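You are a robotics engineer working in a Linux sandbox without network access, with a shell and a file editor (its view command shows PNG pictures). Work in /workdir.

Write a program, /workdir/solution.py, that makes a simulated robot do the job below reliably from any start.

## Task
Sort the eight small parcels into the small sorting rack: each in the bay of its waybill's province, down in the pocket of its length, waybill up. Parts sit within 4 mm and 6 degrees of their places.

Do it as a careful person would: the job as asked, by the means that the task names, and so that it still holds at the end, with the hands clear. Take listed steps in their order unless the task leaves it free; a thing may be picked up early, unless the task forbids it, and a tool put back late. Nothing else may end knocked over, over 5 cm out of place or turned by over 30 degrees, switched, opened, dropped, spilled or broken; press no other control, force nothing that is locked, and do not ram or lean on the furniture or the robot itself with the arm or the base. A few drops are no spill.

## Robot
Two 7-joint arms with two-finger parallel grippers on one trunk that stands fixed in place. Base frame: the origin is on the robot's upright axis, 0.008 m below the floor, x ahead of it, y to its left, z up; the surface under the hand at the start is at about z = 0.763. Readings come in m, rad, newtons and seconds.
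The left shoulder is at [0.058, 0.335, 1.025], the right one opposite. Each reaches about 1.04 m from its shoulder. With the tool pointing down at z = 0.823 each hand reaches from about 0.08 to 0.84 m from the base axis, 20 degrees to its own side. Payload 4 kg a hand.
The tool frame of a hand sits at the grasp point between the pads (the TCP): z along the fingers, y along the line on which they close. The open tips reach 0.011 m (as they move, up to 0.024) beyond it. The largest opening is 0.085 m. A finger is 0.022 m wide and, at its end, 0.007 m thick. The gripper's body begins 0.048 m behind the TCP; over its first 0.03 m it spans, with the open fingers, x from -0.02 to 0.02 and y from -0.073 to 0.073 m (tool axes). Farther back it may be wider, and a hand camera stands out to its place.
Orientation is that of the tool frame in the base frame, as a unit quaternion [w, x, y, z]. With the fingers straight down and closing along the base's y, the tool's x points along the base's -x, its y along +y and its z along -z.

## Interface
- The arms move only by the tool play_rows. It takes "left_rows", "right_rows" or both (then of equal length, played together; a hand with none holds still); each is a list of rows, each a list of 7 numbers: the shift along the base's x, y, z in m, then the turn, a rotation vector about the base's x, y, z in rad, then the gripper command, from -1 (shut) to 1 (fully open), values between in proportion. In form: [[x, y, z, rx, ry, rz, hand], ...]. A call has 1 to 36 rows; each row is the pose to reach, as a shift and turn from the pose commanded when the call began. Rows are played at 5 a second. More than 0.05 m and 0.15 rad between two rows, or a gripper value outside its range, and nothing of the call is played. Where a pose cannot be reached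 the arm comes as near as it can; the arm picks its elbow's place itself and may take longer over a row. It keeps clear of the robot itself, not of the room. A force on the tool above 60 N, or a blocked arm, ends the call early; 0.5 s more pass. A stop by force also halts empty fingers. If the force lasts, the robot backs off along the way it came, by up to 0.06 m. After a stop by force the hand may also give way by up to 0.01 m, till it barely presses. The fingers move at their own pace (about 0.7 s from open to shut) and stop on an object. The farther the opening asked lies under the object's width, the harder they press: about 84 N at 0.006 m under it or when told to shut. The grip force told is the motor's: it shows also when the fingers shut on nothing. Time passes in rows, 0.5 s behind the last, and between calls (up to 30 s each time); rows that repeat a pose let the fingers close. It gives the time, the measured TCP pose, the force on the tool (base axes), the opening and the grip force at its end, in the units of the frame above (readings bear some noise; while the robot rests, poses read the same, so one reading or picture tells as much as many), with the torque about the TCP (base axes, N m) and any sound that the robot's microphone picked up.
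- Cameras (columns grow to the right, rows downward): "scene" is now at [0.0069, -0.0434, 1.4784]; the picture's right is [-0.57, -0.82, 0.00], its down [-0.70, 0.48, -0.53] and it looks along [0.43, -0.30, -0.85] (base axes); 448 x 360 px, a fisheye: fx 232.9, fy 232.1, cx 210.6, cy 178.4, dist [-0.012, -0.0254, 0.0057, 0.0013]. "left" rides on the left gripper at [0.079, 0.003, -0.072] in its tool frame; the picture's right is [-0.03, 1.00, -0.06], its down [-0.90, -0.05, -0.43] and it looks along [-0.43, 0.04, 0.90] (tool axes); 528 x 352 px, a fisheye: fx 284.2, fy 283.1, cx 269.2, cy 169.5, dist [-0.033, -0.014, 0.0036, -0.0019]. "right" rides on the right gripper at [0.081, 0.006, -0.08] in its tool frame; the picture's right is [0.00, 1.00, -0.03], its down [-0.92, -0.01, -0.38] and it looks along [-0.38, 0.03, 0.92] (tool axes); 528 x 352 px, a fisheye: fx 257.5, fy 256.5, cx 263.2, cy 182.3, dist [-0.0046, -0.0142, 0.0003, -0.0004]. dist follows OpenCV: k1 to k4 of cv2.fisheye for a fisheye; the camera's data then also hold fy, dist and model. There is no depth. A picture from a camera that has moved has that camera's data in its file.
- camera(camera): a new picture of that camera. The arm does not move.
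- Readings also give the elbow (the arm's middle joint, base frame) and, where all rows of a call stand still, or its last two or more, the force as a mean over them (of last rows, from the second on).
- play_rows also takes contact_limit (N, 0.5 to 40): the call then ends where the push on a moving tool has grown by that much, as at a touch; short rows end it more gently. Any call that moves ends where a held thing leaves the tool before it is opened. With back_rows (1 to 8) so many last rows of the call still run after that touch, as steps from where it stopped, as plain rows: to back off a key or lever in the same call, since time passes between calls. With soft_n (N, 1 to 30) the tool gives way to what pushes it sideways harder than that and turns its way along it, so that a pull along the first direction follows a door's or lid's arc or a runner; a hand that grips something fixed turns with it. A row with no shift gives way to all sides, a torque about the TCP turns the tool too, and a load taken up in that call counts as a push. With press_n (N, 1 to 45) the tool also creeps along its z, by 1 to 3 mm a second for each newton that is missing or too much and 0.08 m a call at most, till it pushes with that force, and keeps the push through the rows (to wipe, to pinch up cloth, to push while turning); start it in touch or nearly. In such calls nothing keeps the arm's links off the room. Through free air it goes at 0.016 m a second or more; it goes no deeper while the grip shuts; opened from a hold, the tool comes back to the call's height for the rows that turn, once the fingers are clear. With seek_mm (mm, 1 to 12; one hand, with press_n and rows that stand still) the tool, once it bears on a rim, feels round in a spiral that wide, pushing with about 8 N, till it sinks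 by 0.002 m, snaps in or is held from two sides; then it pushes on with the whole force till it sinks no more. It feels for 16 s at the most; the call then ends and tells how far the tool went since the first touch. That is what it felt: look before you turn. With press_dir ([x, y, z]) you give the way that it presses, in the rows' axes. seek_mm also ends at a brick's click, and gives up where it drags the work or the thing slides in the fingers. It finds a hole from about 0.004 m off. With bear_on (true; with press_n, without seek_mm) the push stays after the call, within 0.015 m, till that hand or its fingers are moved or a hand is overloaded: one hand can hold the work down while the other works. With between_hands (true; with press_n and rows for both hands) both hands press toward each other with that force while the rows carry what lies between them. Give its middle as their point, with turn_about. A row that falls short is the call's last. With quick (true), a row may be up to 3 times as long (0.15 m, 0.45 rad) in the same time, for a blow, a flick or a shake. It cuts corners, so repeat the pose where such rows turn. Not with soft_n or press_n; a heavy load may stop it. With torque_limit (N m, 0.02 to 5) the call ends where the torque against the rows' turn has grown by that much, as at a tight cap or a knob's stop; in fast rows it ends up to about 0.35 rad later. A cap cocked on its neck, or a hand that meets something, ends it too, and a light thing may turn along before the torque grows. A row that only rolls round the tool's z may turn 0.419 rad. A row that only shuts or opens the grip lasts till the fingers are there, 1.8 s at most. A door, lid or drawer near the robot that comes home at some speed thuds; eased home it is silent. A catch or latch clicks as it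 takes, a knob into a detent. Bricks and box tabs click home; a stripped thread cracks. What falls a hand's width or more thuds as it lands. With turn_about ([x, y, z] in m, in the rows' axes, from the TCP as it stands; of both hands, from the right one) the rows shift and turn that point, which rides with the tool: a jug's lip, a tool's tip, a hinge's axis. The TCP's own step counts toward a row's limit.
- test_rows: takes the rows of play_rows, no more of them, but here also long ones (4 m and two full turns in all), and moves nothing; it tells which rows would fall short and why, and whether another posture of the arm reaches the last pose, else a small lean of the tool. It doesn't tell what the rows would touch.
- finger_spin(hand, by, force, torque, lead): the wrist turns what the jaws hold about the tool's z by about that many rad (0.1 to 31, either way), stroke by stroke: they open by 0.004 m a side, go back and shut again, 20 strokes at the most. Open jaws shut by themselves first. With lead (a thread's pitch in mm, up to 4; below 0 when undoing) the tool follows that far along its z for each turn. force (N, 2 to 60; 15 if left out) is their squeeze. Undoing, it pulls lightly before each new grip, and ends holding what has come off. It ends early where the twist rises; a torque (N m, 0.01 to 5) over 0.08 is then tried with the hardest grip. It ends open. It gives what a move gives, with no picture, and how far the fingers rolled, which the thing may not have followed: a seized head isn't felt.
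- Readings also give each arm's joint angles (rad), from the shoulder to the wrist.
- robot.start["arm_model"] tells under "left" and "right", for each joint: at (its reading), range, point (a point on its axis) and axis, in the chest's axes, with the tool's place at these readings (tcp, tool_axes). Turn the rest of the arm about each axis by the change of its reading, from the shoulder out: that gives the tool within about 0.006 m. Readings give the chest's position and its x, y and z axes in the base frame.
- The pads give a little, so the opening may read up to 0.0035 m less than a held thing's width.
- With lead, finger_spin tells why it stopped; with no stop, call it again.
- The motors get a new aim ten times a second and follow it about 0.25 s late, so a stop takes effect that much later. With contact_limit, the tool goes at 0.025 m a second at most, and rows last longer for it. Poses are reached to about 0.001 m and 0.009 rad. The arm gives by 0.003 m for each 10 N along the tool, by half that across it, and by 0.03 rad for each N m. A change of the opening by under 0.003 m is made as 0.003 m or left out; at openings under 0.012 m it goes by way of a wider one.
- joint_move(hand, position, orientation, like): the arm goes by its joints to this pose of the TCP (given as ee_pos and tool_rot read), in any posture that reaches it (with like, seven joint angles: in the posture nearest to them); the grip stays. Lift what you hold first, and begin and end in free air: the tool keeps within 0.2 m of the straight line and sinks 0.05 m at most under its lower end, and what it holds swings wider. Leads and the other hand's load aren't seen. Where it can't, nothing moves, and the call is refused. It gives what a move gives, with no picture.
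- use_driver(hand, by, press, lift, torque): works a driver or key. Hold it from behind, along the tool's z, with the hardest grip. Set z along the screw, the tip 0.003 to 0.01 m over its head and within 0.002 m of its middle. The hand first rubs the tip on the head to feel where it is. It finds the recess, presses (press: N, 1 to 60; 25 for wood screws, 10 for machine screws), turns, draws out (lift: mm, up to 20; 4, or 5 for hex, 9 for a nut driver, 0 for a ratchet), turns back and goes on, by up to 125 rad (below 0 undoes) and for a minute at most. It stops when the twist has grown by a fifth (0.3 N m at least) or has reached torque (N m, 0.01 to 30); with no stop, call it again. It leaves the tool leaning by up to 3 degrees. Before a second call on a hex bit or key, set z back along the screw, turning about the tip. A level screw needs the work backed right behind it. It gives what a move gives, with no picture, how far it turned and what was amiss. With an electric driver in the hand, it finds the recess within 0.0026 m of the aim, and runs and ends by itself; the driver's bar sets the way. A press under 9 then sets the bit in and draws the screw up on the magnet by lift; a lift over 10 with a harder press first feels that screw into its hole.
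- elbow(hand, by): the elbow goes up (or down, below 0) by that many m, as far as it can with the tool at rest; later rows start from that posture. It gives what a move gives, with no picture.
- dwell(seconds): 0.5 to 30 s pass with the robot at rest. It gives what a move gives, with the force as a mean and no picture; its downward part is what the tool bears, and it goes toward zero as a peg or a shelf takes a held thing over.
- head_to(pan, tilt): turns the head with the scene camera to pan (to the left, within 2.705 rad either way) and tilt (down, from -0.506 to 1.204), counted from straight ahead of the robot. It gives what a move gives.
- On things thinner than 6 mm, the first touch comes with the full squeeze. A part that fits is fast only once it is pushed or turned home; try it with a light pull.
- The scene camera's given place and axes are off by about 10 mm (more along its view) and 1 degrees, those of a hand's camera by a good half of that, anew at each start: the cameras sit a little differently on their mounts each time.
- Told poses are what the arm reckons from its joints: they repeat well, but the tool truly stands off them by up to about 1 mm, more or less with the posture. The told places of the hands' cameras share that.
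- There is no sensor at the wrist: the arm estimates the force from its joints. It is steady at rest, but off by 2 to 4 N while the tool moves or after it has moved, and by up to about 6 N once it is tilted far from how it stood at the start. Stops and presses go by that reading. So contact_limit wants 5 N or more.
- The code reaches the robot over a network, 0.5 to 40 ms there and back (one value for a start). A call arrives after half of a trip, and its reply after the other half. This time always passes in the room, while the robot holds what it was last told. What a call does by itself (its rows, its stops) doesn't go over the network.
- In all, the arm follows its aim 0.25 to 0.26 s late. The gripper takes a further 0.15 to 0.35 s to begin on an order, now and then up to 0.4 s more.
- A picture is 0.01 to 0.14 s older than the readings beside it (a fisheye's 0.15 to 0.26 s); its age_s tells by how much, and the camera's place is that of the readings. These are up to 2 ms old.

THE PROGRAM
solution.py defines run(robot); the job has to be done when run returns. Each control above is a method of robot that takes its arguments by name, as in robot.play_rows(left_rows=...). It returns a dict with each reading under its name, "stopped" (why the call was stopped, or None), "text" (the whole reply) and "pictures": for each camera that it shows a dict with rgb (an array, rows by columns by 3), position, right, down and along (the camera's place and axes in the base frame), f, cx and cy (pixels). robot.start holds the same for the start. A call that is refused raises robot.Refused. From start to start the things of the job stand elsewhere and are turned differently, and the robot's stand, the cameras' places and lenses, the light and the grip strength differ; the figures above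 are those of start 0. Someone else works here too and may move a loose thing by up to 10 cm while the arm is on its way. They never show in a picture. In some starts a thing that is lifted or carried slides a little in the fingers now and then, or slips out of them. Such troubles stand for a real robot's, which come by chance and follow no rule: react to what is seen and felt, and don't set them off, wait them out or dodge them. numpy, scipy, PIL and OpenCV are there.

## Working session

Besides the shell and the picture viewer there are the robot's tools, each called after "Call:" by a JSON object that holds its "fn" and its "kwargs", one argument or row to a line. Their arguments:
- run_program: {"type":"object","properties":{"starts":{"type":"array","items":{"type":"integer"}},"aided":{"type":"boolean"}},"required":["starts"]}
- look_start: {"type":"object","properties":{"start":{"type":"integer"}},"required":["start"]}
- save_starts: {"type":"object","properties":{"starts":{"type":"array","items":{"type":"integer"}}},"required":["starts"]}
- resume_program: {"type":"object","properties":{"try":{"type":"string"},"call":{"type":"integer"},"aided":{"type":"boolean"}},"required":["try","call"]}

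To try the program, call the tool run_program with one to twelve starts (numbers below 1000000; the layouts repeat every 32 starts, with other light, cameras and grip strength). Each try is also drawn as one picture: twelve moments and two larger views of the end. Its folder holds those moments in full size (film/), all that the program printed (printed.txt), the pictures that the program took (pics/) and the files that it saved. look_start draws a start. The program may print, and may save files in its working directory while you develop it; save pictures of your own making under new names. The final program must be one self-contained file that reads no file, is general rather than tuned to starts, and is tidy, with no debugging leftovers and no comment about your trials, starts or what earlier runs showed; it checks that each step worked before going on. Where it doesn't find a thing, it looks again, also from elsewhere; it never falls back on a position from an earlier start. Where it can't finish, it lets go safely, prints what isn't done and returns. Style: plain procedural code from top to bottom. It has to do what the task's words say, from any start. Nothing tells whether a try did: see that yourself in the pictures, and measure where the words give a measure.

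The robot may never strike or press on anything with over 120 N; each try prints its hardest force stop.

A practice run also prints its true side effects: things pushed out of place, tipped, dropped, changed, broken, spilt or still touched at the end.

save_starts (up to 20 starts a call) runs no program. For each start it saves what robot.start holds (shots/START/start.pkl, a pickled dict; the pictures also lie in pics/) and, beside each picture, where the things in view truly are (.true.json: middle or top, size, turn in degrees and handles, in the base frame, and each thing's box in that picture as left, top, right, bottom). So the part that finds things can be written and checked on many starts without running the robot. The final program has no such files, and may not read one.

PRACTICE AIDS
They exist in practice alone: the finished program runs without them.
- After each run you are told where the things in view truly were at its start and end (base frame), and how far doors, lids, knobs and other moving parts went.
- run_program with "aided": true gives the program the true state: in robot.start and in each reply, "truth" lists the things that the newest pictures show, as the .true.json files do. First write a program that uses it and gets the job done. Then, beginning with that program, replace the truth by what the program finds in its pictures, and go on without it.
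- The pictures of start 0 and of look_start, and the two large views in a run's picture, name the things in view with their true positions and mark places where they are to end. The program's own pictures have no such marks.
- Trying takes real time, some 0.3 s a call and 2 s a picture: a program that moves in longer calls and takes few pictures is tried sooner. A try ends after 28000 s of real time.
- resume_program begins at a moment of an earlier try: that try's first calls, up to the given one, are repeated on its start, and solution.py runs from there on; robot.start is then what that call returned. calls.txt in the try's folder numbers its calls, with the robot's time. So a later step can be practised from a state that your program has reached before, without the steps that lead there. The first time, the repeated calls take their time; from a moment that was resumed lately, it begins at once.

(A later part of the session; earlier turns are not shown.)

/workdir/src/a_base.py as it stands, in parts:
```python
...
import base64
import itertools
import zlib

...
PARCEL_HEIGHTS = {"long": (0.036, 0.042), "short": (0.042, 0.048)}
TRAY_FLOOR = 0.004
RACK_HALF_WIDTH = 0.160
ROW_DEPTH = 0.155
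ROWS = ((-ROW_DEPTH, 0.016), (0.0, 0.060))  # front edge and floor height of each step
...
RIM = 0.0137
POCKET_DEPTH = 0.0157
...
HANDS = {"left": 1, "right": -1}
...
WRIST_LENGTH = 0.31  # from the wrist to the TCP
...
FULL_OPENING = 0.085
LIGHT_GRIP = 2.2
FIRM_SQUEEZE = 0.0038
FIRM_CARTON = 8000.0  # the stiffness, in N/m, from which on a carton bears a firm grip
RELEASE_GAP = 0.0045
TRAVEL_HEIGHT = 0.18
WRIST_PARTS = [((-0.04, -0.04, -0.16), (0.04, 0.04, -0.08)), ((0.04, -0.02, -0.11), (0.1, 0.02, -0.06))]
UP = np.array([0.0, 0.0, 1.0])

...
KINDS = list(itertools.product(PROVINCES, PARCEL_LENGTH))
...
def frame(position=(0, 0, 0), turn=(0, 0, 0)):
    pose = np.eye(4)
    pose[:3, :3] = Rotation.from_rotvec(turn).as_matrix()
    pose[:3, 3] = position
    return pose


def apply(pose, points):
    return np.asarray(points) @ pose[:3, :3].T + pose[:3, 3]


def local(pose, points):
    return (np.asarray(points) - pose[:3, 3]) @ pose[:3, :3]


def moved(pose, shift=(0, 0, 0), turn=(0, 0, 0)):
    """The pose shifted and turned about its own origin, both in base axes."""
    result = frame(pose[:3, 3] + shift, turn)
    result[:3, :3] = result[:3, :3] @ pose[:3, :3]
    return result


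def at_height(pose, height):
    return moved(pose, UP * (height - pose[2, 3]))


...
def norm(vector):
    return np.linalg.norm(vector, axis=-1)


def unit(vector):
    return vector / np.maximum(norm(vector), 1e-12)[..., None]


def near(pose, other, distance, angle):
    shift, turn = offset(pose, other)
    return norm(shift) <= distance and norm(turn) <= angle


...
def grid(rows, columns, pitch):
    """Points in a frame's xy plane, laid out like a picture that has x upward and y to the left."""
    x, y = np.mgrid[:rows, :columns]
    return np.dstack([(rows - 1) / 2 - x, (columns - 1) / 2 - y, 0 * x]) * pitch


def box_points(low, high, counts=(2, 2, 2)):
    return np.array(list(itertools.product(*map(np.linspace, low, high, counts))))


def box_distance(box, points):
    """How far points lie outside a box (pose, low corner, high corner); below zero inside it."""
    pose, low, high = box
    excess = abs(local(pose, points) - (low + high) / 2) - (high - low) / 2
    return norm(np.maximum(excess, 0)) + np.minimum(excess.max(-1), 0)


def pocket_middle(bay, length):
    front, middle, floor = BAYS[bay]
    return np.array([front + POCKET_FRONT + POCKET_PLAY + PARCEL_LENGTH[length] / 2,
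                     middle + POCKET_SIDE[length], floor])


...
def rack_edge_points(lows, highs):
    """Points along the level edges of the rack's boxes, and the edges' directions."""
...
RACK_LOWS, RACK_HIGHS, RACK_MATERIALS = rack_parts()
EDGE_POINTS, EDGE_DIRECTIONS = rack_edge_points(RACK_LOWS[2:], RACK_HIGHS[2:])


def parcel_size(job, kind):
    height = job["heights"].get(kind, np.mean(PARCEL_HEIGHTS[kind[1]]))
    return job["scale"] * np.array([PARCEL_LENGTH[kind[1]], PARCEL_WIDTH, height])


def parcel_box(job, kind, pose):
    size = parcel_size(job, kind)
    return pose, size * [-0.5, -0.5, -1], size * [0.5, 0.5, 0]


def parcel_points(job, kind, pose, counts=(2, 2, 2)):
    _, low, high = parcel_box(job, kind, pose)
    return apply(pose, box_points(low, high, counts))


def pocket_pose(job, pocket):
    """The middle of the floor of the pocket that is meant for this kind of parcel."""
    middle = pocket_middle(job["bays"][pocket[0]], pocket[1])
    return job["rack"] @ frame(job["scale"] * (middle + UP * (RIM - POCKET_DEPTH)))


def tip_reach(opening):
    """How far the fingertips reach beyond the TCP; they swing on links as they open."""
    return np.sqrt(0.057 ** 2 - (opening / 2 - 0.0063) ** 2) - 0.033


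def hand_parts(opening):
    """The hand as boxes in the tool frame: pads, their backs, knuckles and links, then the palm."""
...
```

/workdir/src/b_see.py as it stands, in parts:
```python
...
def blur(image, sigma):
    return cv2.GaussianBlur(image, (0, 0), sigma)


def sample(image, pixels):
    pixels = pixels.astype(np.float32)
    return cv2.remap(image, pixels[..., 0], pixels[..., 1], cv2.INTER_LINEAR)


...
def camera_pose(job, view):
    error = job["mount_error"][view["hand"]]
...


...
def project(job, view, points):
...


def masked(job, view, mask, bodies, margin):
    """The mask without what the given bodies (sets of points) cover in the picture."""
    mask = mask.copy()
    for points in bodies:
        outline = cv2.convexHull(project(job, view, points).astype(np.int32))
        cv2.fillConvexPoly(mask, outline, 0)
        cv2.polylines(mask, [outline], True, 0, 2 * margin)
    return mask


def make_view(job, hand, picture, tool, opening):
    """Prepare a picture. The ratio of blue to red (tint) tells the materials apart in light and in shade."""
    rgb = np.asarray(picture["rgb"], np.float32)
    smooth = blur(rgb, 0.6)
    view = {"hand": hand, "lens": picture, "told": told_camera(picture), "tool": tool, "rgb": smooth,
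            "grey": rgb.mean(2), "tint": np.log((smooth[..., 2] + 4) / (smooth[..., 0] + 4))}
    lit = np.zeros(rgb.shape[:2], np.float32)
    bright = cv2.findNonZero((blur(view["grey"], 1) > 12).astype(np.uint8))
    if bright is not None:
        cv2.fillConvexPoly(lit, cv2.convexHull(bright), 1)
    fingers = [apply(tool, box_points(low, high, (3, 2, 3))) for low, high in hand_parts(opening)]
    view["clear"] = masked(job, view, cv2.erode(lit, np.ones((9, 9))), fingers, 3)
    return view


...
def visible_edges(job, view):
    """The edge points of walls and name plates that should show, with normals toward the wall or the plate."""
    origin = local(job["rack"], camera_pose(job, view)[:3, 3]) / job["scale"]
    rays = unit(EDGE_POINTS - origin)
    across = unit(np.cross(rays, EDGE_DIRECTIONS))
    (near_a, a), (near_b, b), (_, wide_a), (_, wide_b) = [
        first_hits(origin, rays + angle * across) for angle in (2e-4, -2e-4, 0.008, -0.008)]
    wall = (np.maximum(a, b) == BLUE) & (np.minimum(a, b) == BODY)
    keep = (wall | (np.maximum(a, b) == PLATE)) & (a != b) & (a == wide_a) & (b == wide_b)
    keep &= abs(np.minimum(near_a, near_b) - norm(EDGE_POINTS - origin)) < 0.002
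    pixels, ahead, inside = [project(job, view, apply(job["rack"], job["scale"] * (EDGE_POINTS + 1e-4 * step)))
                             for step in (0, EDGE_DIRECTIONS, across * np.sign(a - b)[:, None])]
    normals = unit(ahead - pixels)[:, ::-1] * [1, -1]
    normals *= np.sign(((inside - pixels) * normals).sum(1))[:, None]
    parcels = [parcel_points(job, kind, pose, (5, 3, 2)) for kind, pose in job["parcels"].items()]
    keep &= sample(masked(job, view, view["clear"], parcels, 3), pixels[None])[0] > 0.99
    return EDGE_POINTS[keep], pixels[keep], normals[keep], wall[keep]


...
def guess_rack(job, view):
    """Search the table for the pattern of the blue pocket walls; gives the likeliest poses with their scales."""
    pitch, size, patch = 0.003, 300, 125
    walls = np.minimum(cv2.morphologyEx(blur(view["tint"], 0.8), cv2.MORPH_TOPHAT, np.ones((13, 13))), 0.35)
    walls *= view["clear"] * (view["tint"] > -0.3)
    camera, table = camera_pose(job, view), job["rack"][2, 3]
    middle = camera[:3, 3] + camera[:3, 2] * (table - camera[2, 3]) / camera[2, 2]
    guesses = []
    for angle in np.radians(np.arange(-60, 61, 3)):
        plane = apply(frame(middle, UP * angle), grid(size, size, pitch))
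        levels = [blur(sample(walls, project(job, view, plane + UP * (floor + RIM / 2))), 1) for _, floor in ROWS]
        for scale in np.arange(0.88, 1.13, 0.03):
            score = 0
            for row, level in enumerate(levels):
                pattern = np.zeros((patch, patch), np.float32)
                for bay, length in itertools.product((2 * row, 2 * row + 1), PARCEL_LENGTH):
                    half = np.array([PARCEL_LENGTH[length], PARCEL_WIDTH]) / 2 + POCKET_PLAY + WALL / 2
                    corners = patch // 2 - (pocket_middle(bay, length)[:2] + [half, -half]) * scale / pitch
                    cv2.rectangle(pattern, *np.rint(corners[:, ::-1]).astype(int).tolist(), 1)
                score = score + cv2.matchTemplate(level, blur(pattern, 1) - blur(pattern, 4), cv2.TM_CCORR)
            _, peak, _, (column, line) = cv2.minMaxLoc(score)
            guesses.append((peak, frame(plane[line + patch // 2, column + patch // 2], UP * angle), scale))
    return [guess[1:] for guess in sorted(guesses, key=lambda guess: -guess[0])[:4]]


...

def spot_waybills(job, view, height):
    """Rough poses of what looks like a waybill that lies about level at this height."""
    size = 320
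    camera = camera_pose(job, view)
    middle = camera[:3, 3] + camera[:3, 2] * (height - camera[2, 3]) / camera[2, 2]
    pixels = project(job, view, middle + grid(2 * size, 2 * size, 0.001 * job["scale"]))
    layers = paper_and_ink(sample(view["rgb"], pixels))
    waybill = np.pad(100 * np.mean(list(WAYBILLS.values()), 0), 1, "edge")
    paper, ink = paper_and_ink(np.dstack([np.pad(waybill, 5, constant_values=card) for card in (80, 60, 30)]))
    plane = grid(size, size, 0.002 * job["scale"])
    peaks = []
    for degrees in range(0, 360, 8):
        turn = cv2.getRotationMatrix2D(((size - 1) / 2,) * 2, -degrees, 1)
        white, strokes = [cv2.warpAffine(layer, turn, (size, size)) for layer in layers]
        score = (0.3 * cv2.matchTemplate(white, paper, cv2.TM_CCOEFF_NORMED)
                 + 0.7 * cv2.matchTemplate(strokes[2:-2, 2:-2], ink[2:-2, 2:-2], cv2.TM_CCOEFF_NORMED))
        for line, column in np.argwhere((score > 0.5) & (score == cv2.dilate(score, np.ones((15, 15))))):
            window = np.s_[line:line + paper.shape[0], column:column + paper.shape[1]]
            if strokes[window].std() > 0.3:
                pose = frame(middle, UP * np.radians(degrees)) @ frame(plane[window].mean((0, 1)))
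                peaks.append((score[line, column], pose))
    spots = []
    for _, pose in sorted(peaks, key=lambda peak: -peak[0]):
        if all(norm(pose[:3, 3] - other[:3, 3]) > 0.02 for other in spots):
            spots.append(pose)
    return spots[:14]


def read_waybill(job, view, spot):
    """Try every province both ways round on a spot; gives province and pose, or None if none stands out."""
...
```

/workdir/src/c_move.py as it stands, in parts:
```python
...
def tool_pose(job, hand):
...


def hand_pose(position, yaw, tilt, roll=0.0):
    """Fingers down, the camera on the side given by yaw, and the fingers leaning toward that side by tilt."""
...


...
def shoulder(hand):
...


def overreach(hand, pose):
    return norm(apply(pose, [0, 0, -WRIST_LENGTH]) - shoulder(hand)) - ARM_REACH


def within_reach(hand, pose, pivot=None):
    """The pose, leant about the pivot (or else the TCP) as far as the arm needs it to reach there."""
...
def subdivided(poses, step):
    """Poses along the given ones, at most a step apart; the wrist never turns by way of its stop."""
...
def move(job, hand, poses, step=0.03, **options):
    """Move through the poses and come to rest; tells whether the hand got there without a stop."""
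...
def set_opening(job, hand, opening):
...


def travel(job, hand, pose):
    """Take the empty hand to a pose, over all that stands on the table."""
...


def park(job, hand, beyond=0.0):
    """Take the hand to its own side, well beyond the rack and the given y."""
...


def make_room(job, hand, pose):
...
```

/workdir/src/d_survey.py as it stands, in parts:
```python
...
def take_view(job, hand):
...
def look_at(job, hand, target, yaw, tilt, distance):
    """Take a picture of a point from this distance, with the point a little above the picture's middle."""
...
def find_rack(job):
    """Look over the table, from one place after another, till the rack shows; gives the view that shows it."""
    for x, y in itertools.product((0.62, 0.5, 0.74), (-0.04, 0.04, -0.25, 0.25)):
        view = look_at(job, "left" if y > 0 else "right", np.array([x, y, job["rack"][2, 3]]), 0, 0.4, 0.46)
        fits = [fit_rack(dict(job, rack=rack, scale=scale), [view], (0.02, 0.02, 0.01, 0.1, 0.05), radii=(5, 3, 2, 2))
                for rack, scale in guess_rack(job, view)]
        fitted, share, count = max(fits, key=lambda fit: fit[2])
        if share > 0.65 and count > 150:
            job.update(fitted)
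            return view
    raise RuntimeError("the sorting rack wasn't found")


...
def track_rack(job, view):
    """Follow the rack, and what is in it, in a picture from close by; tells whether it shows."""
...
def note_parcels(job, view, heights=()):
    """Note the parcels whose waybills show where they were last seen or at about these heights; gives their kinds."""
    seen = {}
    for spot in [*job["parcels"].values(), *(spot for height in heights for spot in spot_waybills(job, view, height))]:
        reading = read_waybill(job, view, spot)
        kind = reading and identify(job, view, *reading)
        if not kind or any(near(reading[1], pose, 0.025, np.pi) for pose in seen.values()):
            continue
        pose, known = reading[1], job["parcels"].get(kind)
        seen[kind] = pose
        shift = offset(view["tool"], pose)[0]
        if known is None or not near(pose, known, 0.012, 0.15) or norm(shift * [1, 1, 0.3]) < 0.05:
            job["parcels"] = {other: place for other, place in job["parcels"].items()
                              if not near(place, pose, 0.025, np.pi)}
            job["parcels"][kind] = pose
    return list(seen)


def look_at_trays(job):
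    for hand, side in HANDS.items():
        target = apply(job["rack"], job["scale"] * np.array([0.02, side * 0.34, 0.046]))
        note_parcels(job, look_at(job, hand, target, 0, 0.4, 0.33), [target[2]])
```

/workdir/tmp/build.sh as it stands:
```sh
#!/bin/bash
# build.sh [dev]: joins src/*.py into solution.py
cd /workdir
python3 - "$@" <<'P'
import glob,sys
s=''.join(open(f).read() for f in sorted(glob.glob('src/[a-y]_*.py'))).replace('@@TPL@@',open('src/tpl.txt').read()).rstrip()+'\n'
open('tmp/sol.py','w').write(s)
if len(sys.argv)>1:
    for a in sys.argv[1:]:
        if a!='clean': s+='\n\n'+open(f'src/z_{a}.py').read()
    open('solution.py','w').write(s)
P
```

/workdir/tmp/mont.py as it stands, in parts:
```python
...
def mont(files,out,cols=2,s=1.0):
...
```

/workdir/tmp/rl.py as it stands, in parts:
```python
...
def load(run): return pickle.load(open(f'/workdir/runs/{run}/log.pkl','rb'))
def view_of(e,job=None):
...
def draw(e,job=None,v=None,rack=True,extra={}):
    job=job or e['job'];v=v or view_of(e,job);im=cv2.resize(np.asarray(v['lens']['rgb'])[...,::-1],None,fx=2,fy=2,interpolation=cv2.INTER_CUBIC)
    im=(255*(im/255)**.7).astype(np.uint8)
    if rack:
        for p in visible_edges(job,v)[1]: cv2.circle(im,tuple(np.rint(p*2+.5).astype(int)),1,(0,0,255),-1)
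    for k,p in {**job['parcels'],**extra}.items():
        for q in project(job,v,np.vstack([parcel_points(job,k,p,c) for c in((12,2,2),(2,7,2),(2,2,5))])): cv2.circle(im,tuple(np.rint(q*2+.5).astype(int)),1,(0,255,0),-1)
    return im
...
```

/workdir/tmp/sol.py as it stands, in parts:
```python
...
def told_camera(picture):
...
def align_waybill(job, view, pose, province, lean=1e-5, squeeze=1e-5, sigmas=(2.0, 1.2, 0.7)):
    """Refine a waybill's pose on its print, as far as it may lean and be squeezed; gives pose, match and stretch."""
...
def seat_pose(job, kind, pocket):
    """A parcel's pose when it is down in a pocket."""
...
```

```bash
cd /workdir && mkdir -p bak && cp -r src bak/src1 && python3 - <<'E'
p='src/a_base.py';s=open(p).read()
s=s.replace("LIGHT_GRIP = 2.2\n","LIGHT_GRIP = 2.8\nLIGHT_SQUEEZE = 0.0019\n")
s=s.replace('''EDGE_POINTS, EDGE_DIRECTIONS = rack_edge_points(RACK_LOWS[2:], RACK_HIGHS[2:])
''','''EDGE_POINTS, EDGE_DIRECTIONS = rack_edge_points(RACK_LOWS[2:], RACK_HIGHS[2:])
BOX_TURNS = [frame(turn=turn) for turn in Rotation.create_group("O").as_rotvec()]
BOTH_WAYS_ROUND = [frame(), frame(turn=np.pi * UP)]
''')
s=s.replace('''def pocket_pose(job, pocket):
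    """The middle of the floor of the pocket that is meant for this kind of parcel."""
    middle = pocket_middle(job["bays"][pocket[0]], pocket[1])
    return job["rack"] @ frame(job["scale"] * (middle + UP * (RIM - POCKET_DEPTH)))
''','''def seat_pose(job, kind):
    """A parcel's pose when it is down in its pocket."""
    floor = pocket_middle(job["bays"][kind[0]], kind[1]) + UP * (RIM - POCKET_DEPTH)
    return job["rack"] @ frame(job["scale"] * floor + UP * parcel_size(job, kind))
''')
open(p,'w').write(s)

p='src/b_see.py';s=open(p).read()
s=s.replace('''def masked(job, view, mask, bodies, margin):
    """The mask without what the given bodies (sets of points) cover in the picture."""
    mask = mask.copy()
    for points in bodies:
        outline = cv2.convexHull(project(job, view, points).astype(np.int32))
        cv2.fillConvexPoly(mask, outline, 0)
        cv2.polylines(mask, [outline], True, 0, 2 * margin)
    return mask
''','''def level_plane(job, view, height):
    """A level frame at this height, in the middle of the picture."""
    camera = camera_pose(job, view)
    return frame(camera[:3, 3] + camera[:3, 2] * (height - camera[2, 3]) / min(camera[2, 2], -0.2))


def masked(job, view, mask, bodies):
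    """The mask without what the given bodies (sets of points) cover in the picture."""
    mask = mask.copy()
    for points in bodies:
        outline = cv2.convexHull(project(job, view, points).astype(np.int32))
        cv2.fillConvexPoly(mask, outline, 0)
        cv2.polylines(mask, [outline], True, 0, 6)
    return mask


def clear_of_parcels(job, view):
    return masked(job, view, view["clear"], [parcel_points(job, *parcel) for parcel in job["parcels"].items()])
''')
s=s.replace("np.ones((9, 9))), fingers, 3)","np.ones((9, 9))), fingers)")
s=s.replace('''    parcels = [parcel_points(job, kind, pose, (5, 3, 2)) for kind, pose in job["parcels"].items()]
    keep &= sample(masked(job, view, view["clear"], parcels, 3), pixels[None])[0] > 0.99
''','''    keep &= sample(clear_of_parcels(job, view), pixels[None])[0] > 0.99
''')
s=s.replace('''    camera, table = camera_pose(job, view), job["rack"][2, 3]
    middle = camera[:3, 3] + camera[:3, 2] * (table - camera[2, 3]) / camera[2, 2]
''','''    middle = level_plane(job, view, job["rack"][2, 3])[:3, 3]
''')
s=s.replace('''def spot_waybills(job, view, height):
    """Rough poses of what looks like a waybill that lies about level at this height."""
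    size = 320
    camera = camera_pose(job, view)
    middle = camera[:3, 3] + camera[:3, 2] * (height - camera[2, 3]) / camera[2, 2]
    pixels = project(job, view, middle + grid(2 * size, 2 * size, 0.001 * job["scale"]))
''','''def spot_waybills(job, view, plane, size=320):
    """Rough poses of what looks like a waybill in a square of this plane, size steps of 2 mm wide."""
    pixels = project(job, view, apply(plane, grid(2 * size, 2 * size, 0.001 * job["scale"])))
''')
s=s.replace('''    plane = grid(size, size, 0.002 * job["scale"])
    peaks''','''    places = grid(size, size, 0.002 * job["scale"])
    peaks''')
s=s.replace('''pose = frame(middle, UP * np.radians(degrees)) @ frame(plane[window].mean((0, 1)))''','''pose = plane @ frame(turn=UP * np.radians(degrees)) @ frame(places[window].mean((0, 1)))''')
s=s.rstrip()+'''


# ---------------------------------------------------------------- a parcel that has tumbled

def cardboard_maps(job, views):
    """For each view, how much each pixel has the tint of the known parcels' cardboard, and where those aren't."""
    clear = [clear_of_parcels(job, view) for view in views]
    tints = np.concatenate([view["tint"][view["clear"] > free] for view, free in zip(views, clear)])
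    card = np.median(np.r_[tints[tints < -0.35], -0.8])
    likeness = [np.float32(np.interp(view["tint"] / card, (0.2, 0.7, 1.15, 1.6), (0, 1, 1, 0))) for view in views]
    return [(view, cv2.morphologyEx(image, cv2.MORPH_OPEN, np.ones((3, 3))), free)
            for view, image, free in zip(views, likeness, clear)]


def outline_contrast(job, maps, size, middles, turns, sigma):
    """For boxes at many places, how much of the outline is an edge of cardboard, on average over the views."""
    sides = np.array([pair for pair in itertools.combinations([*np.eye(3), *-np.eye(3)], 2) if not np.dot(*pair)])
    edges = sides.sum(1)[:, None] + np.cross(sides[:, 0], sides[:, 1])[:, None] * np.linspace(-1, 1, 7)[:, None]
    points = middles[:, None] + edges.reshape(-1, 3) * size / 2 @ turns.inv().as_matrix()
    total = 0
    for view, image, free in maps:
        image = blur(image * free, sigma) / (blur(free, sigma) + 1e-3)
        down, right = np.gradient(image) * free * 2.5 * np.hypot(sigma, 1)
        pixels = project(job, view, points).reshape(-1, 12, 7, 2)
        steps, places = np.diff(pixels, axis=2), (pixels[:, :, 1:] + pixels[:, :, :-1]) / 2
        slopes = sample(np.dstack([-down, right]), places.reshape(len(places), -1, 2)).reshape(steps.shape)
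        camera = turns.inv().apply(camera_pose(job, view)[:3, 3] - middles) / size
        outline = 1.0 * (camera @ sides[:, 0].T > 0.5) - (camera @ sides[:, 1].T > 0.5)
        total += ((slopes * steps).sum((2, 3)) * outline).sum(1) / ((norm(steps).sum(2) * abs(outline)).sum(1) + 1)
    return total / len(maps)


def fit_carton(job, views, kind, around):
    """Search near a point for the outline of a parcel that lies anyhow; gives the pose of its middle, or None."""
    maps, size, chance = cardboard_maps(job, views), parcel_size(job, kind), np.random.default_rng(0)
    middles = around + chance.uniform((-0.16, -0.16, 0), (0.16, 0.16, 0), (12000, 3))
    middles[:, 2] = job["rack"][2, 3] + chance.triangular(0.02, 0.02, 0.14, len(middles))
    turns = Rotation.from_quat(chance.normal(size=(len(middles), 4)))
    best = np.argsort(-outline_contrast(job, maps, size, middles, turns, 9.0))[:40]
    for spread in np.geomspace(1, 0.04, 30):
        parents = np.repeat(best, 30)
        nudges = chance.normal(0, spread, (len(parents), 6)) * np.tile(np.linspace(0, 1, 30), len(best))[:, None]
        middles = middles[parents] + 0.012 * nudges[:, :3]
        turns = turns[parents] * Rotation.from_rotvec(nudges[:, 3:] * [0.8, 0.4, 0.4])
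        contrast = outline_contrast(job, maps, size, middles, turns, 1 + 7 * spread)
        best = contrast.reshape(-1, 30).argmax(1) + 30 * np.arange(len(best))
    best = contrast.argmax()
    return frame(middles[best], turns[best].as_rotvec()), contrast[best]


def locate_tumbled(job, views, kind, around):
    """The pose of a parcel that lies anyhow, or None. A waybill that doesn't show is put on the side seen least."""
    middle, contrast = fit_carton(job, views, kind, around)
    if contrast < 0.3:
        return None
    size, showing = parcel_size(job, kind), []
    for quarter in range(4):
        side = middle @ frame(turn=(quarter * np.pi / 2, 0, 0)) @ frame(UP * size[2 - quarter % 2] / 2)
        facing = [unit(local(side, camera_pose(job, view)[:3, 3]))[2] for view in views]
        for index in np.argsort(facing)[:-3:-1]:
            for spot in spot_waybills(job, views[index], side, 70) if facing[index] > 0.25 else []:
                province, pose = read_waybill(job, views[index], spot) or (None, None)
                if province == kind[0]:
                    return pose
        showing.append(max(facing))
    return middle @ frame(turn=(np.argmin(showing) * np.pi / 2, 0, 0)) @ frame(UP * size / 2)

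'''
open(p,'w').write(s)
p='src/a_base.py';s=open(p).read()
s=s.replace('''def parcel_points(job, kind, pose, counts=(2, 2, 2)):
    _, low, high = parcel_box(job, kind, pose)
    return apply(pose, box_points(low, high, counts))''','''def parcel_points(job, kind, pose):
    _, low, high = parcel_box(job, kind, pose)
    return apply(pose, box_points(low, high, (7, 3, 3)))''')
open(p,'w').write(s)
p='tmp/rl.py';s=open(p).read()
s=s.replace("parcel_points(job,k,p,c)","apply(p,box_points(*parcel_box(job,k,p)[1:],c))")
open(p,'w').write(s)
E
tmp/build.sh && cd tmp && cat > ft.py <<'E'
from rl import *
L=load(sys.argv[1]);kind=tuple(sys.argv[2].split(','));ns=[int(a) for a in sys.argv[3:]]
job=L[ns[-1]]['job'];job['parcels'].pop(kind,None);views=[view_of(L[n],job) for n in ns]
around=level_plane(job,views[0],job['rack'][2,3]+.06)[:3,3]
t=time.time();m,c=fit_carton(job,views,kind,around);print(time.time()-t,c,m[:3,3]*1e3)
p=locate_tumbled(job,views,kind,around)
if p is not None: print(apply(p,-UP*parcel_size(job,kind)/2)*1e3,np.degrees(np.arccos(p[2,2])))
print([t for t in L[ns[-1]]['reply']['truth'] if t.get('tilt',0)>3])
q=m@frame(UP*parcel_size(job,kind)/2)
mont([draw(L[n],dict(job,parcels={kind:q}),v,False) for n,v in zip(ns,views)]+[cv2.resize((i*255*(.5+.5*f)).astype(np.uint8),None,fx=2,fy=2) for v,i,f in cardboard_maps(job,views)[:6-len(ns)]],'a.png',3,0.5)
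E
python3 ft.py 012_start8 JIANGSU,short 146 148 150 152 154
```

```text
2.292371988296509 0.3918210309782378 [527.4  88.7 804.6]
[531.3  88.2 809. ] 71.78066771692235
[{'name': 'short small parcel', 'centre': [0.531, 0.087, 0.807], 'size': [0.056, 0.092, 0.045], 'yaw': 93.0, 'tilt': 72, 'foot_top_z': [0.751, 0.862]}]
```

View /workdir/tmp/a.png

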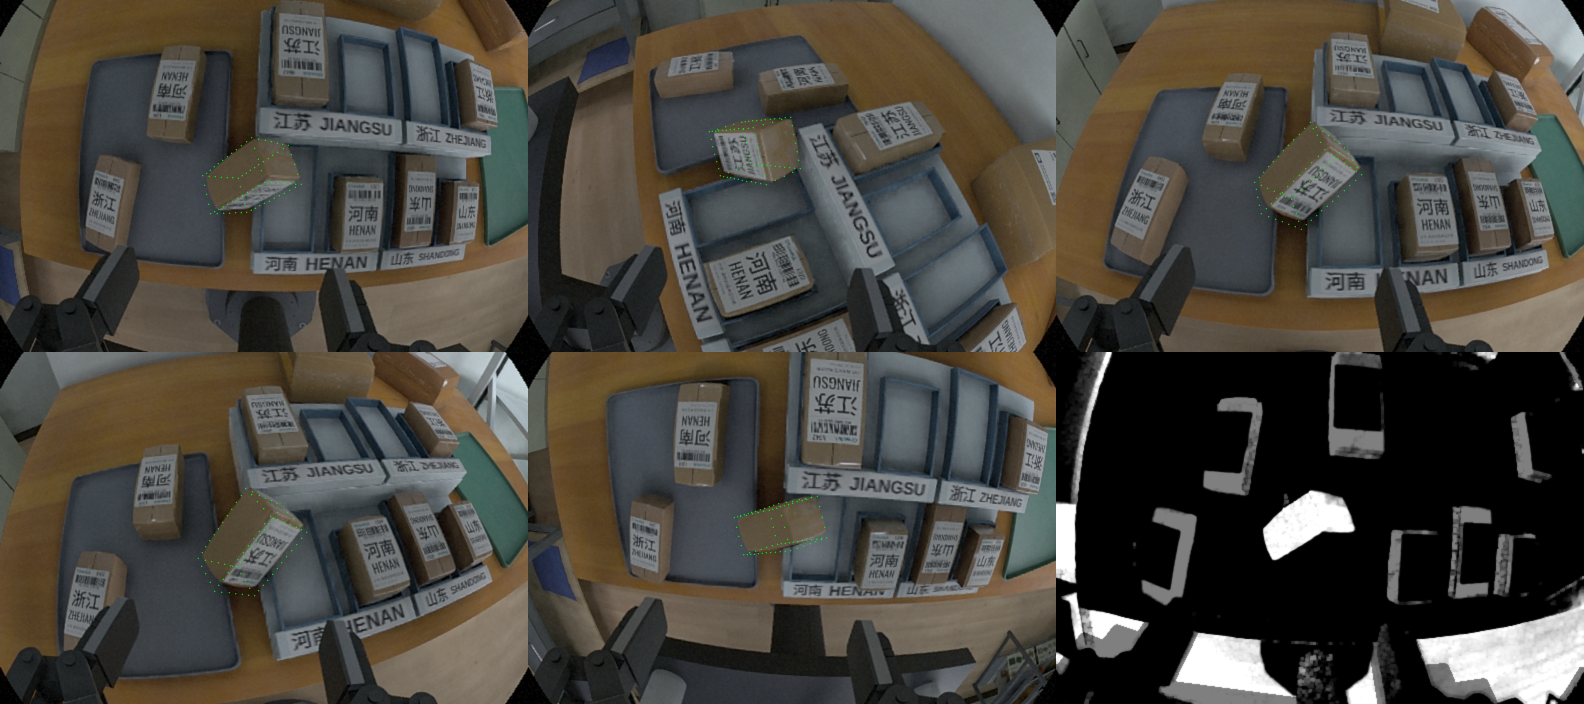

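```bash
cd /workdir && cat tmp/t4.py && cat > src/e_plan.py <<'E'

# ---------------------------------------------------------------- planning

def is_seated(job, kind, pose):
    error = np.linalg.inv(seat_pose(job, kind)) @ pose
    return (abs(error[:3, 3]) < [0.0045, 0.0045, 0.005]).all() and abs(error[0, 0]) > 0.996 and error[2, 2] > 0.997


def unsorted(job):
    return [kind for kind in KINDS if kind not in job["parcels"] or not is_seated(job, kind, job["parcels"][kind])]


def obstacles(job, but=None):
    """Boxes for the table and the rack's two steps, all up to their rims, and for the parcels that lie anywhere."""
    boxes = [(job["rack"], np.array([-2, -2, -1]), np.array([2, 2, job["scale"] * RIM]))]
    for front, floor in ROWS:
        corners = [front, -RACK_HALF_WIDTH, -1], [front + ROW_DEPTH, RACK_HALF_WIDTH, floor + RIM]
        boxes.append((job["rack"], *job["scale"] * np.array(corners)))
    return boxes + [parcel_box(job, kind, pose) for kind, pose in job["parcels"].items() if kind != but]


@functools.cache
def hand_points(opening):
    return np.vstack([box_points(low, high, (3, 2, 3)) for low, high in hand_parts(opening) + WRIST_PARTS])


def clearance(boxes, points):
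    return min([box_distance(box, points).min() for box in boxes], default=1.0)


def grips(job, kind, turns, tilts):
    """Ways to grip a parcel from the faces that the turns bring up: tool pose in its frame, span and merit."""
    size = parcel_size(job, kind)
    for turn in turns:
        length, span, height = np.round(abs(size @ turn[:3, :3]), 5)
        if span > 0.07 or abs((job["parcels"][kind] @ turn)[2, 1]) > 0.72:
            continue
        face = frame(-UP * size / 2) @ turn @ frame(UP * height / 2)
        deepest = min(height - job["scale"] * POCKET_DEPTH - 0.004, 0.027)
        for tilt, along, depth in itertools.product(tilts, (0, -0.22, 0.22, -0.36, 0.36),
                                                    {deepest, min(deepest, 0.017), 0.01}):
            lowest = tip_reach(span) * np.cos(tilt) + 0.011 * abs(np.sin(tilt))
            grip = face @ hand_pose((along * length, 0, lowest - depth), 0, tilt)
            if clearance([parcel_box(job, kind, frame())], apply(grip, hand_points(FULL_OPENING))) > 0.004:
                yield grip, span, np.log(depth / 0.027) - 1.5 * (tilt - 0.35) ** 2 - 6 * along ** 2


def strain(job, hand, pose, stretch):
    """How awkward a pose is for an arm; infinite if it lies over stretch out of reach or past the wrist's stops."""
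    outward = unit((pose[:3, 3] - shoulder(hand)) * [1, 1, 0])
    camera_side, fingers, beyond = unit(pose[:3, 0] * [1, 1, 0]), pose[:3, 2], overreach(hand, pose)
    if beyond > stretch or fingers @ outward < -0.42 or fingers[2] > -0.3 or camera_side[0] < -0.8:
        return np.inf
    wrist = local(job["rack"], pose[:3, 3] - WRIST_LENGTH * fingers)
    off_table = (max(abs(wrist[1]) - 0.45, 0) + max(wrist[0] - 0.15, 0)) * (1 + fingers[2])
    crossing = max(-HANDS[hand] * pose[1, 3] - 0.1, 0)
    return (25 * max(beyond, 0) + 40 * off_table + 4 * crossing + 2 * max(fingers[2] + 0.7, 0)
            + 0.2 * (1 - camera_side @ outward) ** 2)


def plan_transfer(job, kind, choices, goals):
    """The best way to bring a parcel with one of these grips to one of the goals (pose, merit), or None."""
    boxes, best = obstacles(job, kind), {"score": -np.inf}
    for (grip, span, merit), hand in itertools.product(choices, HANDS):
        pick = job["parcels"][kind] @ grip
        merit -= strain(job, hand, pick, 0.04)
        if merit <= best["score"]:
            continue
        rooms = {gap: clearance(boxes, apply(pick, hand_points(span + 2 * gap))) for gap in (0.003, 0.0045, 0.008)}
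        ease, gap = max((400 * min(room - 0.0035, 0) + 60 * (gap - 0.008), gap) for gap, room in rooms.items())
        if rooms[gap] < 0:
            continue
        merit += ease - sum(near(pick, tried, 0.012, 0.15) for tried in job["tries"][kind])
        for (goal, worth), way_round in itertools.product(goals, BOTH_WAYS_ROUND):
            place = goal @ way_round @ grip
            score = merit + worth - strain(job, hand, place, -0.004)
            if score <= best["score"]:
                continue
            room = min(clearance(boxes, apply(place, hand_points(span + 2 * RELEASE_GAP))),
                       clearance(boxes[3:], parcel_points(job, kind, goal)))
            score += 400 * min(room - 0.0035, 0)
            if room > 0 and score > best["score"]:
                best = {"score": score, "kind": kind, "hand": hand, "grip": grip, "span": span, "gap": gap,
                        "goal": goal @ way_round, "way_round": way_round}
    return best if "grip" in best else None


def plan_delivery(job, kind):
    """Plan to grip a parcel across its width, with its waybill in the camera's view, and take it to its pocket."""
    choices = grips(job, kind, BOTH_WAYS_ROUND, (0.35, 0.2, 0.5, 0.62, 0, 0.75, 0.88))
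    plan = plan_transfer(job, kind, choices, [(seat_pose(job, kind), 0)])
    return plan and dict(plan, to_pocket=True)


def resting_poses(job, kind):
    """Poses in which a parcel could lie or stand on a tray, amid the places where the parcels lay at first."""
    floor = job["rack"][2, 3] + job["scale"] * TRAY_FLOOR
    for side in HANDS.values():
        places = [place for place in job["tray_places"] if side * local(job["rack"], place)[1] > 0]
        for place, yaw, pitch in itertools.product(places, np.arange(6) * np.pi / 3 + 0.5, (0, np.pi / 2)):
            pose = frame(turn=UP * yaw) @ frame(turn=(0, pitch, 0))
            body = parcel_points(job, kind, pose)
            middle = 0.4 * place + 0.6 * np.mean(places, axis=0)
            if pitch or yaw < 1:
                yield moved(pose, np.r_[(middle - body.mean(0))[:2], floor - body[:, 2].min()])


def plan_detour(job, kind):
    """Plan to lay a parcel on a tray, or to stand it on its end there, so that it can be delivered next."""
    goals = []
    for pose in resting_poses(job, kind):
        if clearance(obstacles(job, kind)[1:], parcel_points(job, kind, pose)) > 0.012:
            delivery = plan_delivery(dict(job, parcels={**job["parcels"], kind: pose}), kind)
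            goals += [(pose, delivery["score"])] if delivery else []
    plan = plan_transfer(job, kind, grips(job, kind, BOX_TURNS, (0.78, 0.38, 0, -0.38, -0.58, -0.78)), goals)
    return plan and dict(plan, to_pocket=False)


def plan_next(job):
    """Plan for a parcel that has tumbled, else for the one that is easiest to deliver, else for any that can move."""
    kinds = [kind for kind in unsorted(job) if kind in job["parcels"] and len(job["tries"][kind]) < MAX_TRIES]
    for group in [kind for kind in kinds if job["parcels"][kind][2, 2] < 0.9], kinds:
        plans = [plan for kind in group if (plan := plan_delivery(job, kind))]
        plans = plans or [plan for kind in group if (plan := plan_detour(job, kind))]
        if plans:
            return max(plans, key=lambda plan: plan["score"] + 0.5 * (plan["hand"] == job["busy_hand"]))
    return None


def carrying_path(job, hand, load, goal):
    """Poses that take the hand with its load (points in the tool frame) to above the goal, just clear of everything."""
    start, boxes = tool_pose(job, hand), obstacles(job)
    behind = max(local(job["rack"], start[:3, 3])[0] - 0.09, 0)
    poses = subdivided([start, moved(start, -behind * job["rack"][:3, 0]), goal], 0.02)
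    body = np.vstack([load, hand_points(job["opening"][hand])])
    heights = []
    for pose in poses:
        points = apply(within_reach(hand, pose), body)
        rise = job["rack"][2, 3] + 0.055 * job["scale"] - points[:, 2].min()
        for box in boxes[1:]:
            corners = apply(box[0], box_points(*box[1:]))
            outline = cv2.convexHull(np.float32(corners[:, :2]))
            over = [cv2.pointPolygonTest(outline, point[:2], True) > -0.025 for point in points]
            rise = max(rise, corners[:, 2].max() - points[over, 2].min(initial=9.0))
        heights.append(pose[2, 3] + rise + 0.02)
    heights = np.minimum(np.maximum.accumulate(heights), np.maximum.accumulate(heights[::-1])[::-1])
    return [at_height(pose, height) for pose, height in zip(poses, heights)]

E
cat > src/f_work.py <<'E'

# ---------------------------------------------------------------- handling a parcel

def is_holding(job, hand):
    readings = job["readings"]
    return readings[hand + "_grip_force"] > 0.7 and readings[hand + "_grip_width"] > 0.025


def raised(tool, rise):
    """The tool drawn up along the plane of its pads."""
    return moved(tool, rise * unit(UP - tool[2, 1] * tool[:3, 1]))


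def reach_for(job, plan):
    """Bring the open fingers around the parcel, looking on the way; gives the last view, or None if it has moved."""
    hand, kind = plan["hand"], plan["kind"]
    make_room(job, hand, job["parcels"][kind])
    job["opening"][hand] = plan["span"] + 2 * plan["gap"]
    for rise in (0.07, 0.038, 0):
        expected = job["parcels"][kind]
        pick = expected @ plan["grip"]
        if rise > 0.05:
            arrived = travel(job, hand, raised(pick, rise))
        else:
            arrived = move(job, hand, [raised(pick, 0.038), raised(pick, rise)], contact_limit=7)
        view = take_view(job, hand)
        seen = kind in note_parcels(job, view, [expected[2, 3]])
        if not seen and (plan["to_pocket"] or not arrived):
            search_around(job, expected[:3, 3], [kind])
            return None
        if not arrived or not near(job["parcels"][kind], expected, 0.012, 0.12) or kind not in unsorted(job):
            return None
    return view


def close_on(job, hand, opening):
    """Close the fingers to an opening, coming from a clearly wider one; gives their force."""
    if job["opening"][hand] < opening + 0.003:
        set_opening(job, hand, opening + 0.005)
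    set_opening(job, hand, opening)
    return job["readings"][hand + "_grip_force"]


def grip_parcel(job, plan, view, pose):
    """Grip no harder than the cartons bear; tells whether the fingers hold the parcel.

    A light grip is felt for in small steps. How much it narrows the first waybill tells whether the cartons are
    stiff enough for a firm one.
    """
    hand, kind = plan["hand"], plan["kind"]
    width = parcel_size(job, kind)[1]
    if not (job["firm"] and plan["to_pocket"]):
        narrowest = width - LIGHT_SQUEEZE if plan["to_pocket"] else parcel_size(job, kind)[2] - 0.007
        for opening in np.arange(width - 0.0006, narrowest, -0.00025):
            force = close_on(job, hand, opening)
            if force >= LIGHT_GRIP:
                break
        if job["firm"] is None and force > 0.7 * LIGHT_GRIP:
            (*_, before), (_, match, after) = [align_waybill(job, seen, pose, kind[0], squeeze=0.1)
                                               for seen in (view, take_view(job, hand))]
            job["firm"] = force > FIRM_CARTON * width * (before - after) if match > 0.8 else None
        width = min(width, opening + 0.001)
    if job["firm"]:
        close_on(job, hand, width - FIRM_SQUEEZE)
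        if is_holding(job, hand) and job["readings"][hand + "_grip_width"] < width - 0.0022:
            job["firm"] = False
    return is_holding(job, hand)


def measure_held(job, view, kind, held, bias):
    """Find the waybill between the fingers, also if it has slid; gives its pose in the tool frame, or None."""
    for pitch, down, along in itertools.product((0, 0.25, -0.25), (0, 0.01), (0, 0.006, -0.006, 0.012, -0.012)):
        guess = view["tool"] @ held @ frame((along, 0, -down), (0, pitch, 0))
        pose, match, _ = align_waybill(job, view, guess, kind[0], 0.3, 0.03)
        if match > 0.8:
            return np.linalg.inv(view["tool"]) @ pose @ bias
    return None


def carry(job, plan, goal):
    """Take the held parcel to above a pose; tells whether it got there."""
    load = parcel_points(job, plan["kind"], plan["held"])
    path = carrying_path(job, plan["hand"], load, goal @ np.linalg.inv(plan["held"]))
    return move(job, plan["hand"], path) and is_holding(job, plan["hand"])


def lower_into_pocket(job, plan, bias):
    """Line the held parcel up over its pocket and lower it in; tells whether it is seen to sit on the floor."""
    hand, kind = plan["hand"], plan["kind"]
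    correction, lowered = np.zeros(3), False
    for _ in range(16):
        view = take_view(job, hand)
        tool = view["tool"]
        held = measure_held(job, view, kind, plan["held"], bias) if is_holding(job, hand) else None
        if held is None or abs(held[1, 1]) < 0.99:
            return False
        plan["held"] = held
        track_rack(job, dict(view, clear=masked(job, view, view["clear"], [parcel_points(job, kind, tool @ held)])))
        if is_seated(job, kind, tool @ held):
            return True
        if lowered:
            # Caught on a rim, the parcel tips toward the side on which there is room.
            correction = 0.5 * correction + 0.0017 * unit((tool @ held)[:3, 2] * [1, 1, 0])
        goal = moved(seat_pose(job, kind) @ plan["way_round"] @ np.linalg.inv(held), correction)
        over_rim = moved(goal, UP * (job["scale"] * POCKET_DEPTH + 0.006))
        lowered = not lowered and near(tool, over_rim, 0.003, 0.04)
        if lowered:
            move(job, hand, [over_rim, moved(goal, -0.001 * UP)], contact_limit=6)
            continue
        height = max(tool[2, 3], over_rim[2, 3] + 0.008)
        move(job, hand, [at_height(tool, height), at_height(over_rim, height)], step=0.015)
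        if not move(job, hand, [over_rim], contact_limit=9):
            return False
    return False


def set_down(job, plan, goal):
    """Carry the held parcel to a pose outside the pockets and lower it till it touches."""
    if carry(job, plan, goal):
        move(job, plan["hand"], [moved(goal, -0.002 * UP) @ np.linalg.inv(plan["held"])], contact_limit=6)


def let_go(job, hand):
    """Open the fingers a little and draw them out upward."""
    set_opening(job, hand, job["readings"][hand + "_grip_width"] + 2 * RELEASE_GAP)
    move(job, hand, [raised(tool_pose(job, hand), 0.05)], step=0.015)


def transfer(job, plan):
    """Carry out a plan, put the parcel back if it won't go into its pocket, and see where it is afterward."""
    hand, kind = plan["hand"], plan["kind"]
    job["tries"][kind].append(job["parcels"][kind] @ plan["grip"])
    view = reach_for(job, plan)
    if not view:
        return
    pose = job["parcels"].pop(kind)
    height = (pose[2, 3] - job["rack"][2, 3]) / job["scale"] - TRAY_FLOOR
    if pose[2, 2] > 0.999 and abs(height - np.mean(PARCEL_HEIGHTS[kind[1]])) < 0.008:
        job["heights"].setdefault(kind, height)
    # The lean that the camera sees in the waybill while it lies at rest is taken out of what it sees in the fingers.
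    bias = np.linalg.inv(align_waybill(job, view, pose, kind[0], 0.3, 0.03)[0]) @ pose
    plan["held"] = np.linalg.inv(view["tool"]) @ pose
    if grip_parcel(job, plan, view, pose):
        if not plan["to_pocket"]:
            set_down(job, plan, plan["goal"])
        elif not (carry(job, plan, plan["goal"]) and lower_into_pocket(job, plan, bias)) and is_holding(job, hand):
            set_down(job, plan, pose)
    expected = job["parcels"][kind] = tool_pose(job, hand) @ plan["held"]
    let_go(job, hand)
    if kind not in note_parcels(job, take_view(job, hand)):
        search_around(job, expected[:3, 3], [kind])


# ---------------------------------------------------------------- the job

def sort_parcels(job):
    """Sort what can be sorted, then look the rack over and search for the rest, a few times over."""
    for target in work_areas(job)[:2]:
        note_parcels(job, look_at(job, nearer_hand(target), target, 0, 0.4, 0.33), [target[2]])
    for _ in range(3):
        while plan := plan_next(job):
            transfer(job, plan)
        check_rack(job)
        if not unsorted(job):
            return
        job["parcels"] = {kind: pose for kind, pose in job["parcels"].items() if is_seated(job, kind, pose)}
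        for target in work_areas(job):
            search_around(job, target, [kind for kind in KINDS if kind not in job["parcels"]])


def clear_hands(job):
    """Lower and let go what a hand may still hold, and take both hands out of the way."""
    for hand in HANDS:
        if is_holding(job, hand):
            move(job, hand, [at_height(tool_pose(job, hand), job["rack"][2, 3] + 0.035)], contact_limit=6)
            let_go(job, hand)
        park(job, hand)


def run(robot):
    job = {"robot": robot, "readings": dict(robot.start), "opening": dict.fromkeys(HANDS, FULL_OPENING),
           "rack": frame((0.6, 0, 0.755)), "scale": 1.0, "mount_error": {hand: np.zeros(6) for hand in HANDS},
           "parcels": {}, "heights": {}, "tray_places": [], "tries": {kind: [] for kind in KINDS},
           "busy_hand": None, "firm": None}
    job["mount"] = {hand: np.linalg.inv(tool_pose(job, hand)) @ told_camera(robot.start["pictures"][hand])
                    for hand in HANDS}
    for steps in (turn_cameras_outward, survey_rack, sort_parcels), (clear_hands,):
        try:
            for step in steps:
                step(job)
        except (RuntimeError, robot.Refused) as trouble:
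            print("Stopped:", trouble)
    left = [f"{length} parcel for {province}" for province, length in unsorted(job)]
    print("Not sorted: " + ", ".join(left) if left else "All eight parcels are in their pockets.")
E
python3 - <<'E'
p='src/a_base.py';s=open(p).read()
s=s.replace("import itertools\n","import functools\nimport itertools\n")
s=s.replace('''WRIST_PARTS = [((-0.04, -0.04, -0.16), (0.04, 0.04, -0.08)), ((0.04, -0.02, -0.11), (0.1, 0.02, -0.06))]
''','''WRIST_PARTS = [((-0.04, -0.04, -0.16), (0.04, 0.04, -0.08)), ((-0.05, -0.05, -0.28), (0.05, 0.05, -0.18)),
               ((0.04, -0.02, -0.11), (0.1, 0.02, -0.06))]
MAX_TRIES = 12
''')
open(p,'w').write(s)
p='src/d_survey.py';s=open(p).read()
s=s.replace('''    for spot in [*job["parcels"].values(), *(spot for height in heights for spot in spot_waybills(job, view, height))]:
''','''    spots = [spot for height in heights for spot in spot_waybills(job, view, level_plane(job, view, height))]
    for spot in [*job["parcels"].values(), *spots]:
''')
i=s.index("def look_at_trays")
s=s[:i]+'''def work_areas(job):
    """Points at the waybills' height on both sides of the rack, where the trays stand, and over the rack."""
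    return apply(job["rack"], job["scale"] * np.array([(0.02, 0.34, 0.046), (0.02, -0.34, 0.046), (0, 0, 0.08)]))


def search_around(job, point, kinds):
    """Look at a place from several sides till these parcels show, also tumbled; those that don't count as missing."""
    target, views = np.r_[point[:2], job["rack"][2, 3] + 0.05], []
    hand = nearer_hand(target)
    for yaw, tilt in SEARCH_VIEWS:
        if kinds:
            job["opening"][hand] = FULL_OPENING
            views.append(look_at(job, hand, target, yaw, tilt, 0.29))
            seen = note_parcels(job, views[-1], target[2] + np.array([0, 0.035, 0.07]))
            kinds = [kind for kind in kinds if kind not in seen]
    job["parcels"] = {kind: pose for kind, pose in job["parcels"].items() if kind not in kinds}
    for kind in kinds:
        pose = locate_tumbled(job, views, kind, target)
        if pose is not None:
            job["parcels"][kind] = pose


def check_rack(job):
    """Look the rack over, and look for the sorted parcels that don't show in their pockets."""
    target = work_areas(job)[2]
    view = look_at(job, job["busy_hand"], target, 0, 0.4, 0.33)
    track_rack(job, view)
    seen = note_parcels(job, view)
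    for kind in KINDS:
        if kind not in seen + unsorted(job):
            search_around(job, job["parcels"][kind][:3, 3], [kind])

'''
open(p,'w').write(s)
p='src/c_move.py';s=open(p).read()
s=s.replace('''def overreach(''','''def nearer_hand(point):
    return "left" if point[1] > 0 else "right"


def overreach(''')
open(p,'w').write(s)
p='src/a_base.py';s=open(p).read()
s=s.replace("MAX_TRIES = 12\n","SEARCH_VIEWS = ((0, 0.4), (1.5, -0.2), (0, -0.15), (-1.5, -0.2), (0, 1.0))  # the hand's yaw and tilt\nMAX_TRIES = 12\n")
open(p,'w').write(s)
p='src/f_work.py';s=open(p).read()
s=s.replace('''    for _ in range(3):
        while''','''    job["tray_places"] = [pose[:3, 3] for pose in job["parcels"].values()]
    for _ in range(3):
        while''').replace(''' "tray_places": [],''','')
open(p,'w').write(s)
p='src/d_survey.py';s=open(p).read()
s=s.replace('''look_at(job, "left" if y > 0 else "right", np''','''look_at(job, nearer_hand((x, y)), np''')
open(p,'w').write(s)
E
tmp/build.sh
```

```text
import time
from sol import *
from lib import load
np.set_printoptions(suppress=True,linewidth=200,precision=2)
ID={('short',42):'JIANGSU',('short',44):'ZHEJIANG',('short',46):'HENAN',('short',48):'SHANDONG',('long',36):'SHANDONG',('long',38):'JIANGSU',('long',40):'ZHEJIANG',('long',42):'HENAN'}
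def truth_job(s):
    d,th=load(s);rk=[t for t in th if 'rack' in t['name']][0];k=(rk['size'][0]+rk['size'][1])/.63
    job=dict(rack=frame([*rk['centre'][:2],rk['foot_top_z'][0]],UP*np.radians(rk['yaw']+90)),scale=k,parcels={},heights={},busy_hand='right',bays=dict(HENAN=0,SHANDONG=1,JIANGSU=2,ZHEJIANG=3),opening=dict(left=.05,right=.05))
    for t in th:
        if 'small parcel' in t['name']:
            key=(t['name'].split()[0],int(round(t['size'][2]/k*500))*2);kind=(ID[key],key[0])
            job['parcels'][kind]=frame([*t['centre'][:2],t['foot_top_z'][1]],UP*np.radians(t['yaw']+90));job['heights'][kind]=key[1]/1e3
    return job
if __name__=='__main__':
  for s in range(32):
    job=truth_job(s);t0=time.time();o=''
    for n in range(12):
        p=plan_next(job,[k for k in unsorted(job) if k in job['parcels']])
        if not p: break
        st=overreach(p['hand'],job['parcels'][p['kind']]@p['flip']@p['grip'])
        g=hand_numbers(p['grip']);gap=(p['opening']-.052*job['scale'])*500
        o+=' %s%2d'%(p['hand'][0],g[4]*57.3)+('R' if p['pocket']!=p['kind'] else '')+('o' if abs(g[0])>.001 else '')+('g%.0f'%gap if gap<7 else '')+('r%.1f'%(p['room']*1e3) if p['room']<.003 else '')+('s%d'%(st*1e3) if st>0 else '')
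        job['parcels'][p['kind']]=seat_pose(job,p['kind'],p['pocket']);job['busy_hand']=p['hand']
    print(s,o,len(job['parcels']),len(unsorted(job)),round(time.time()-t0,1))
```

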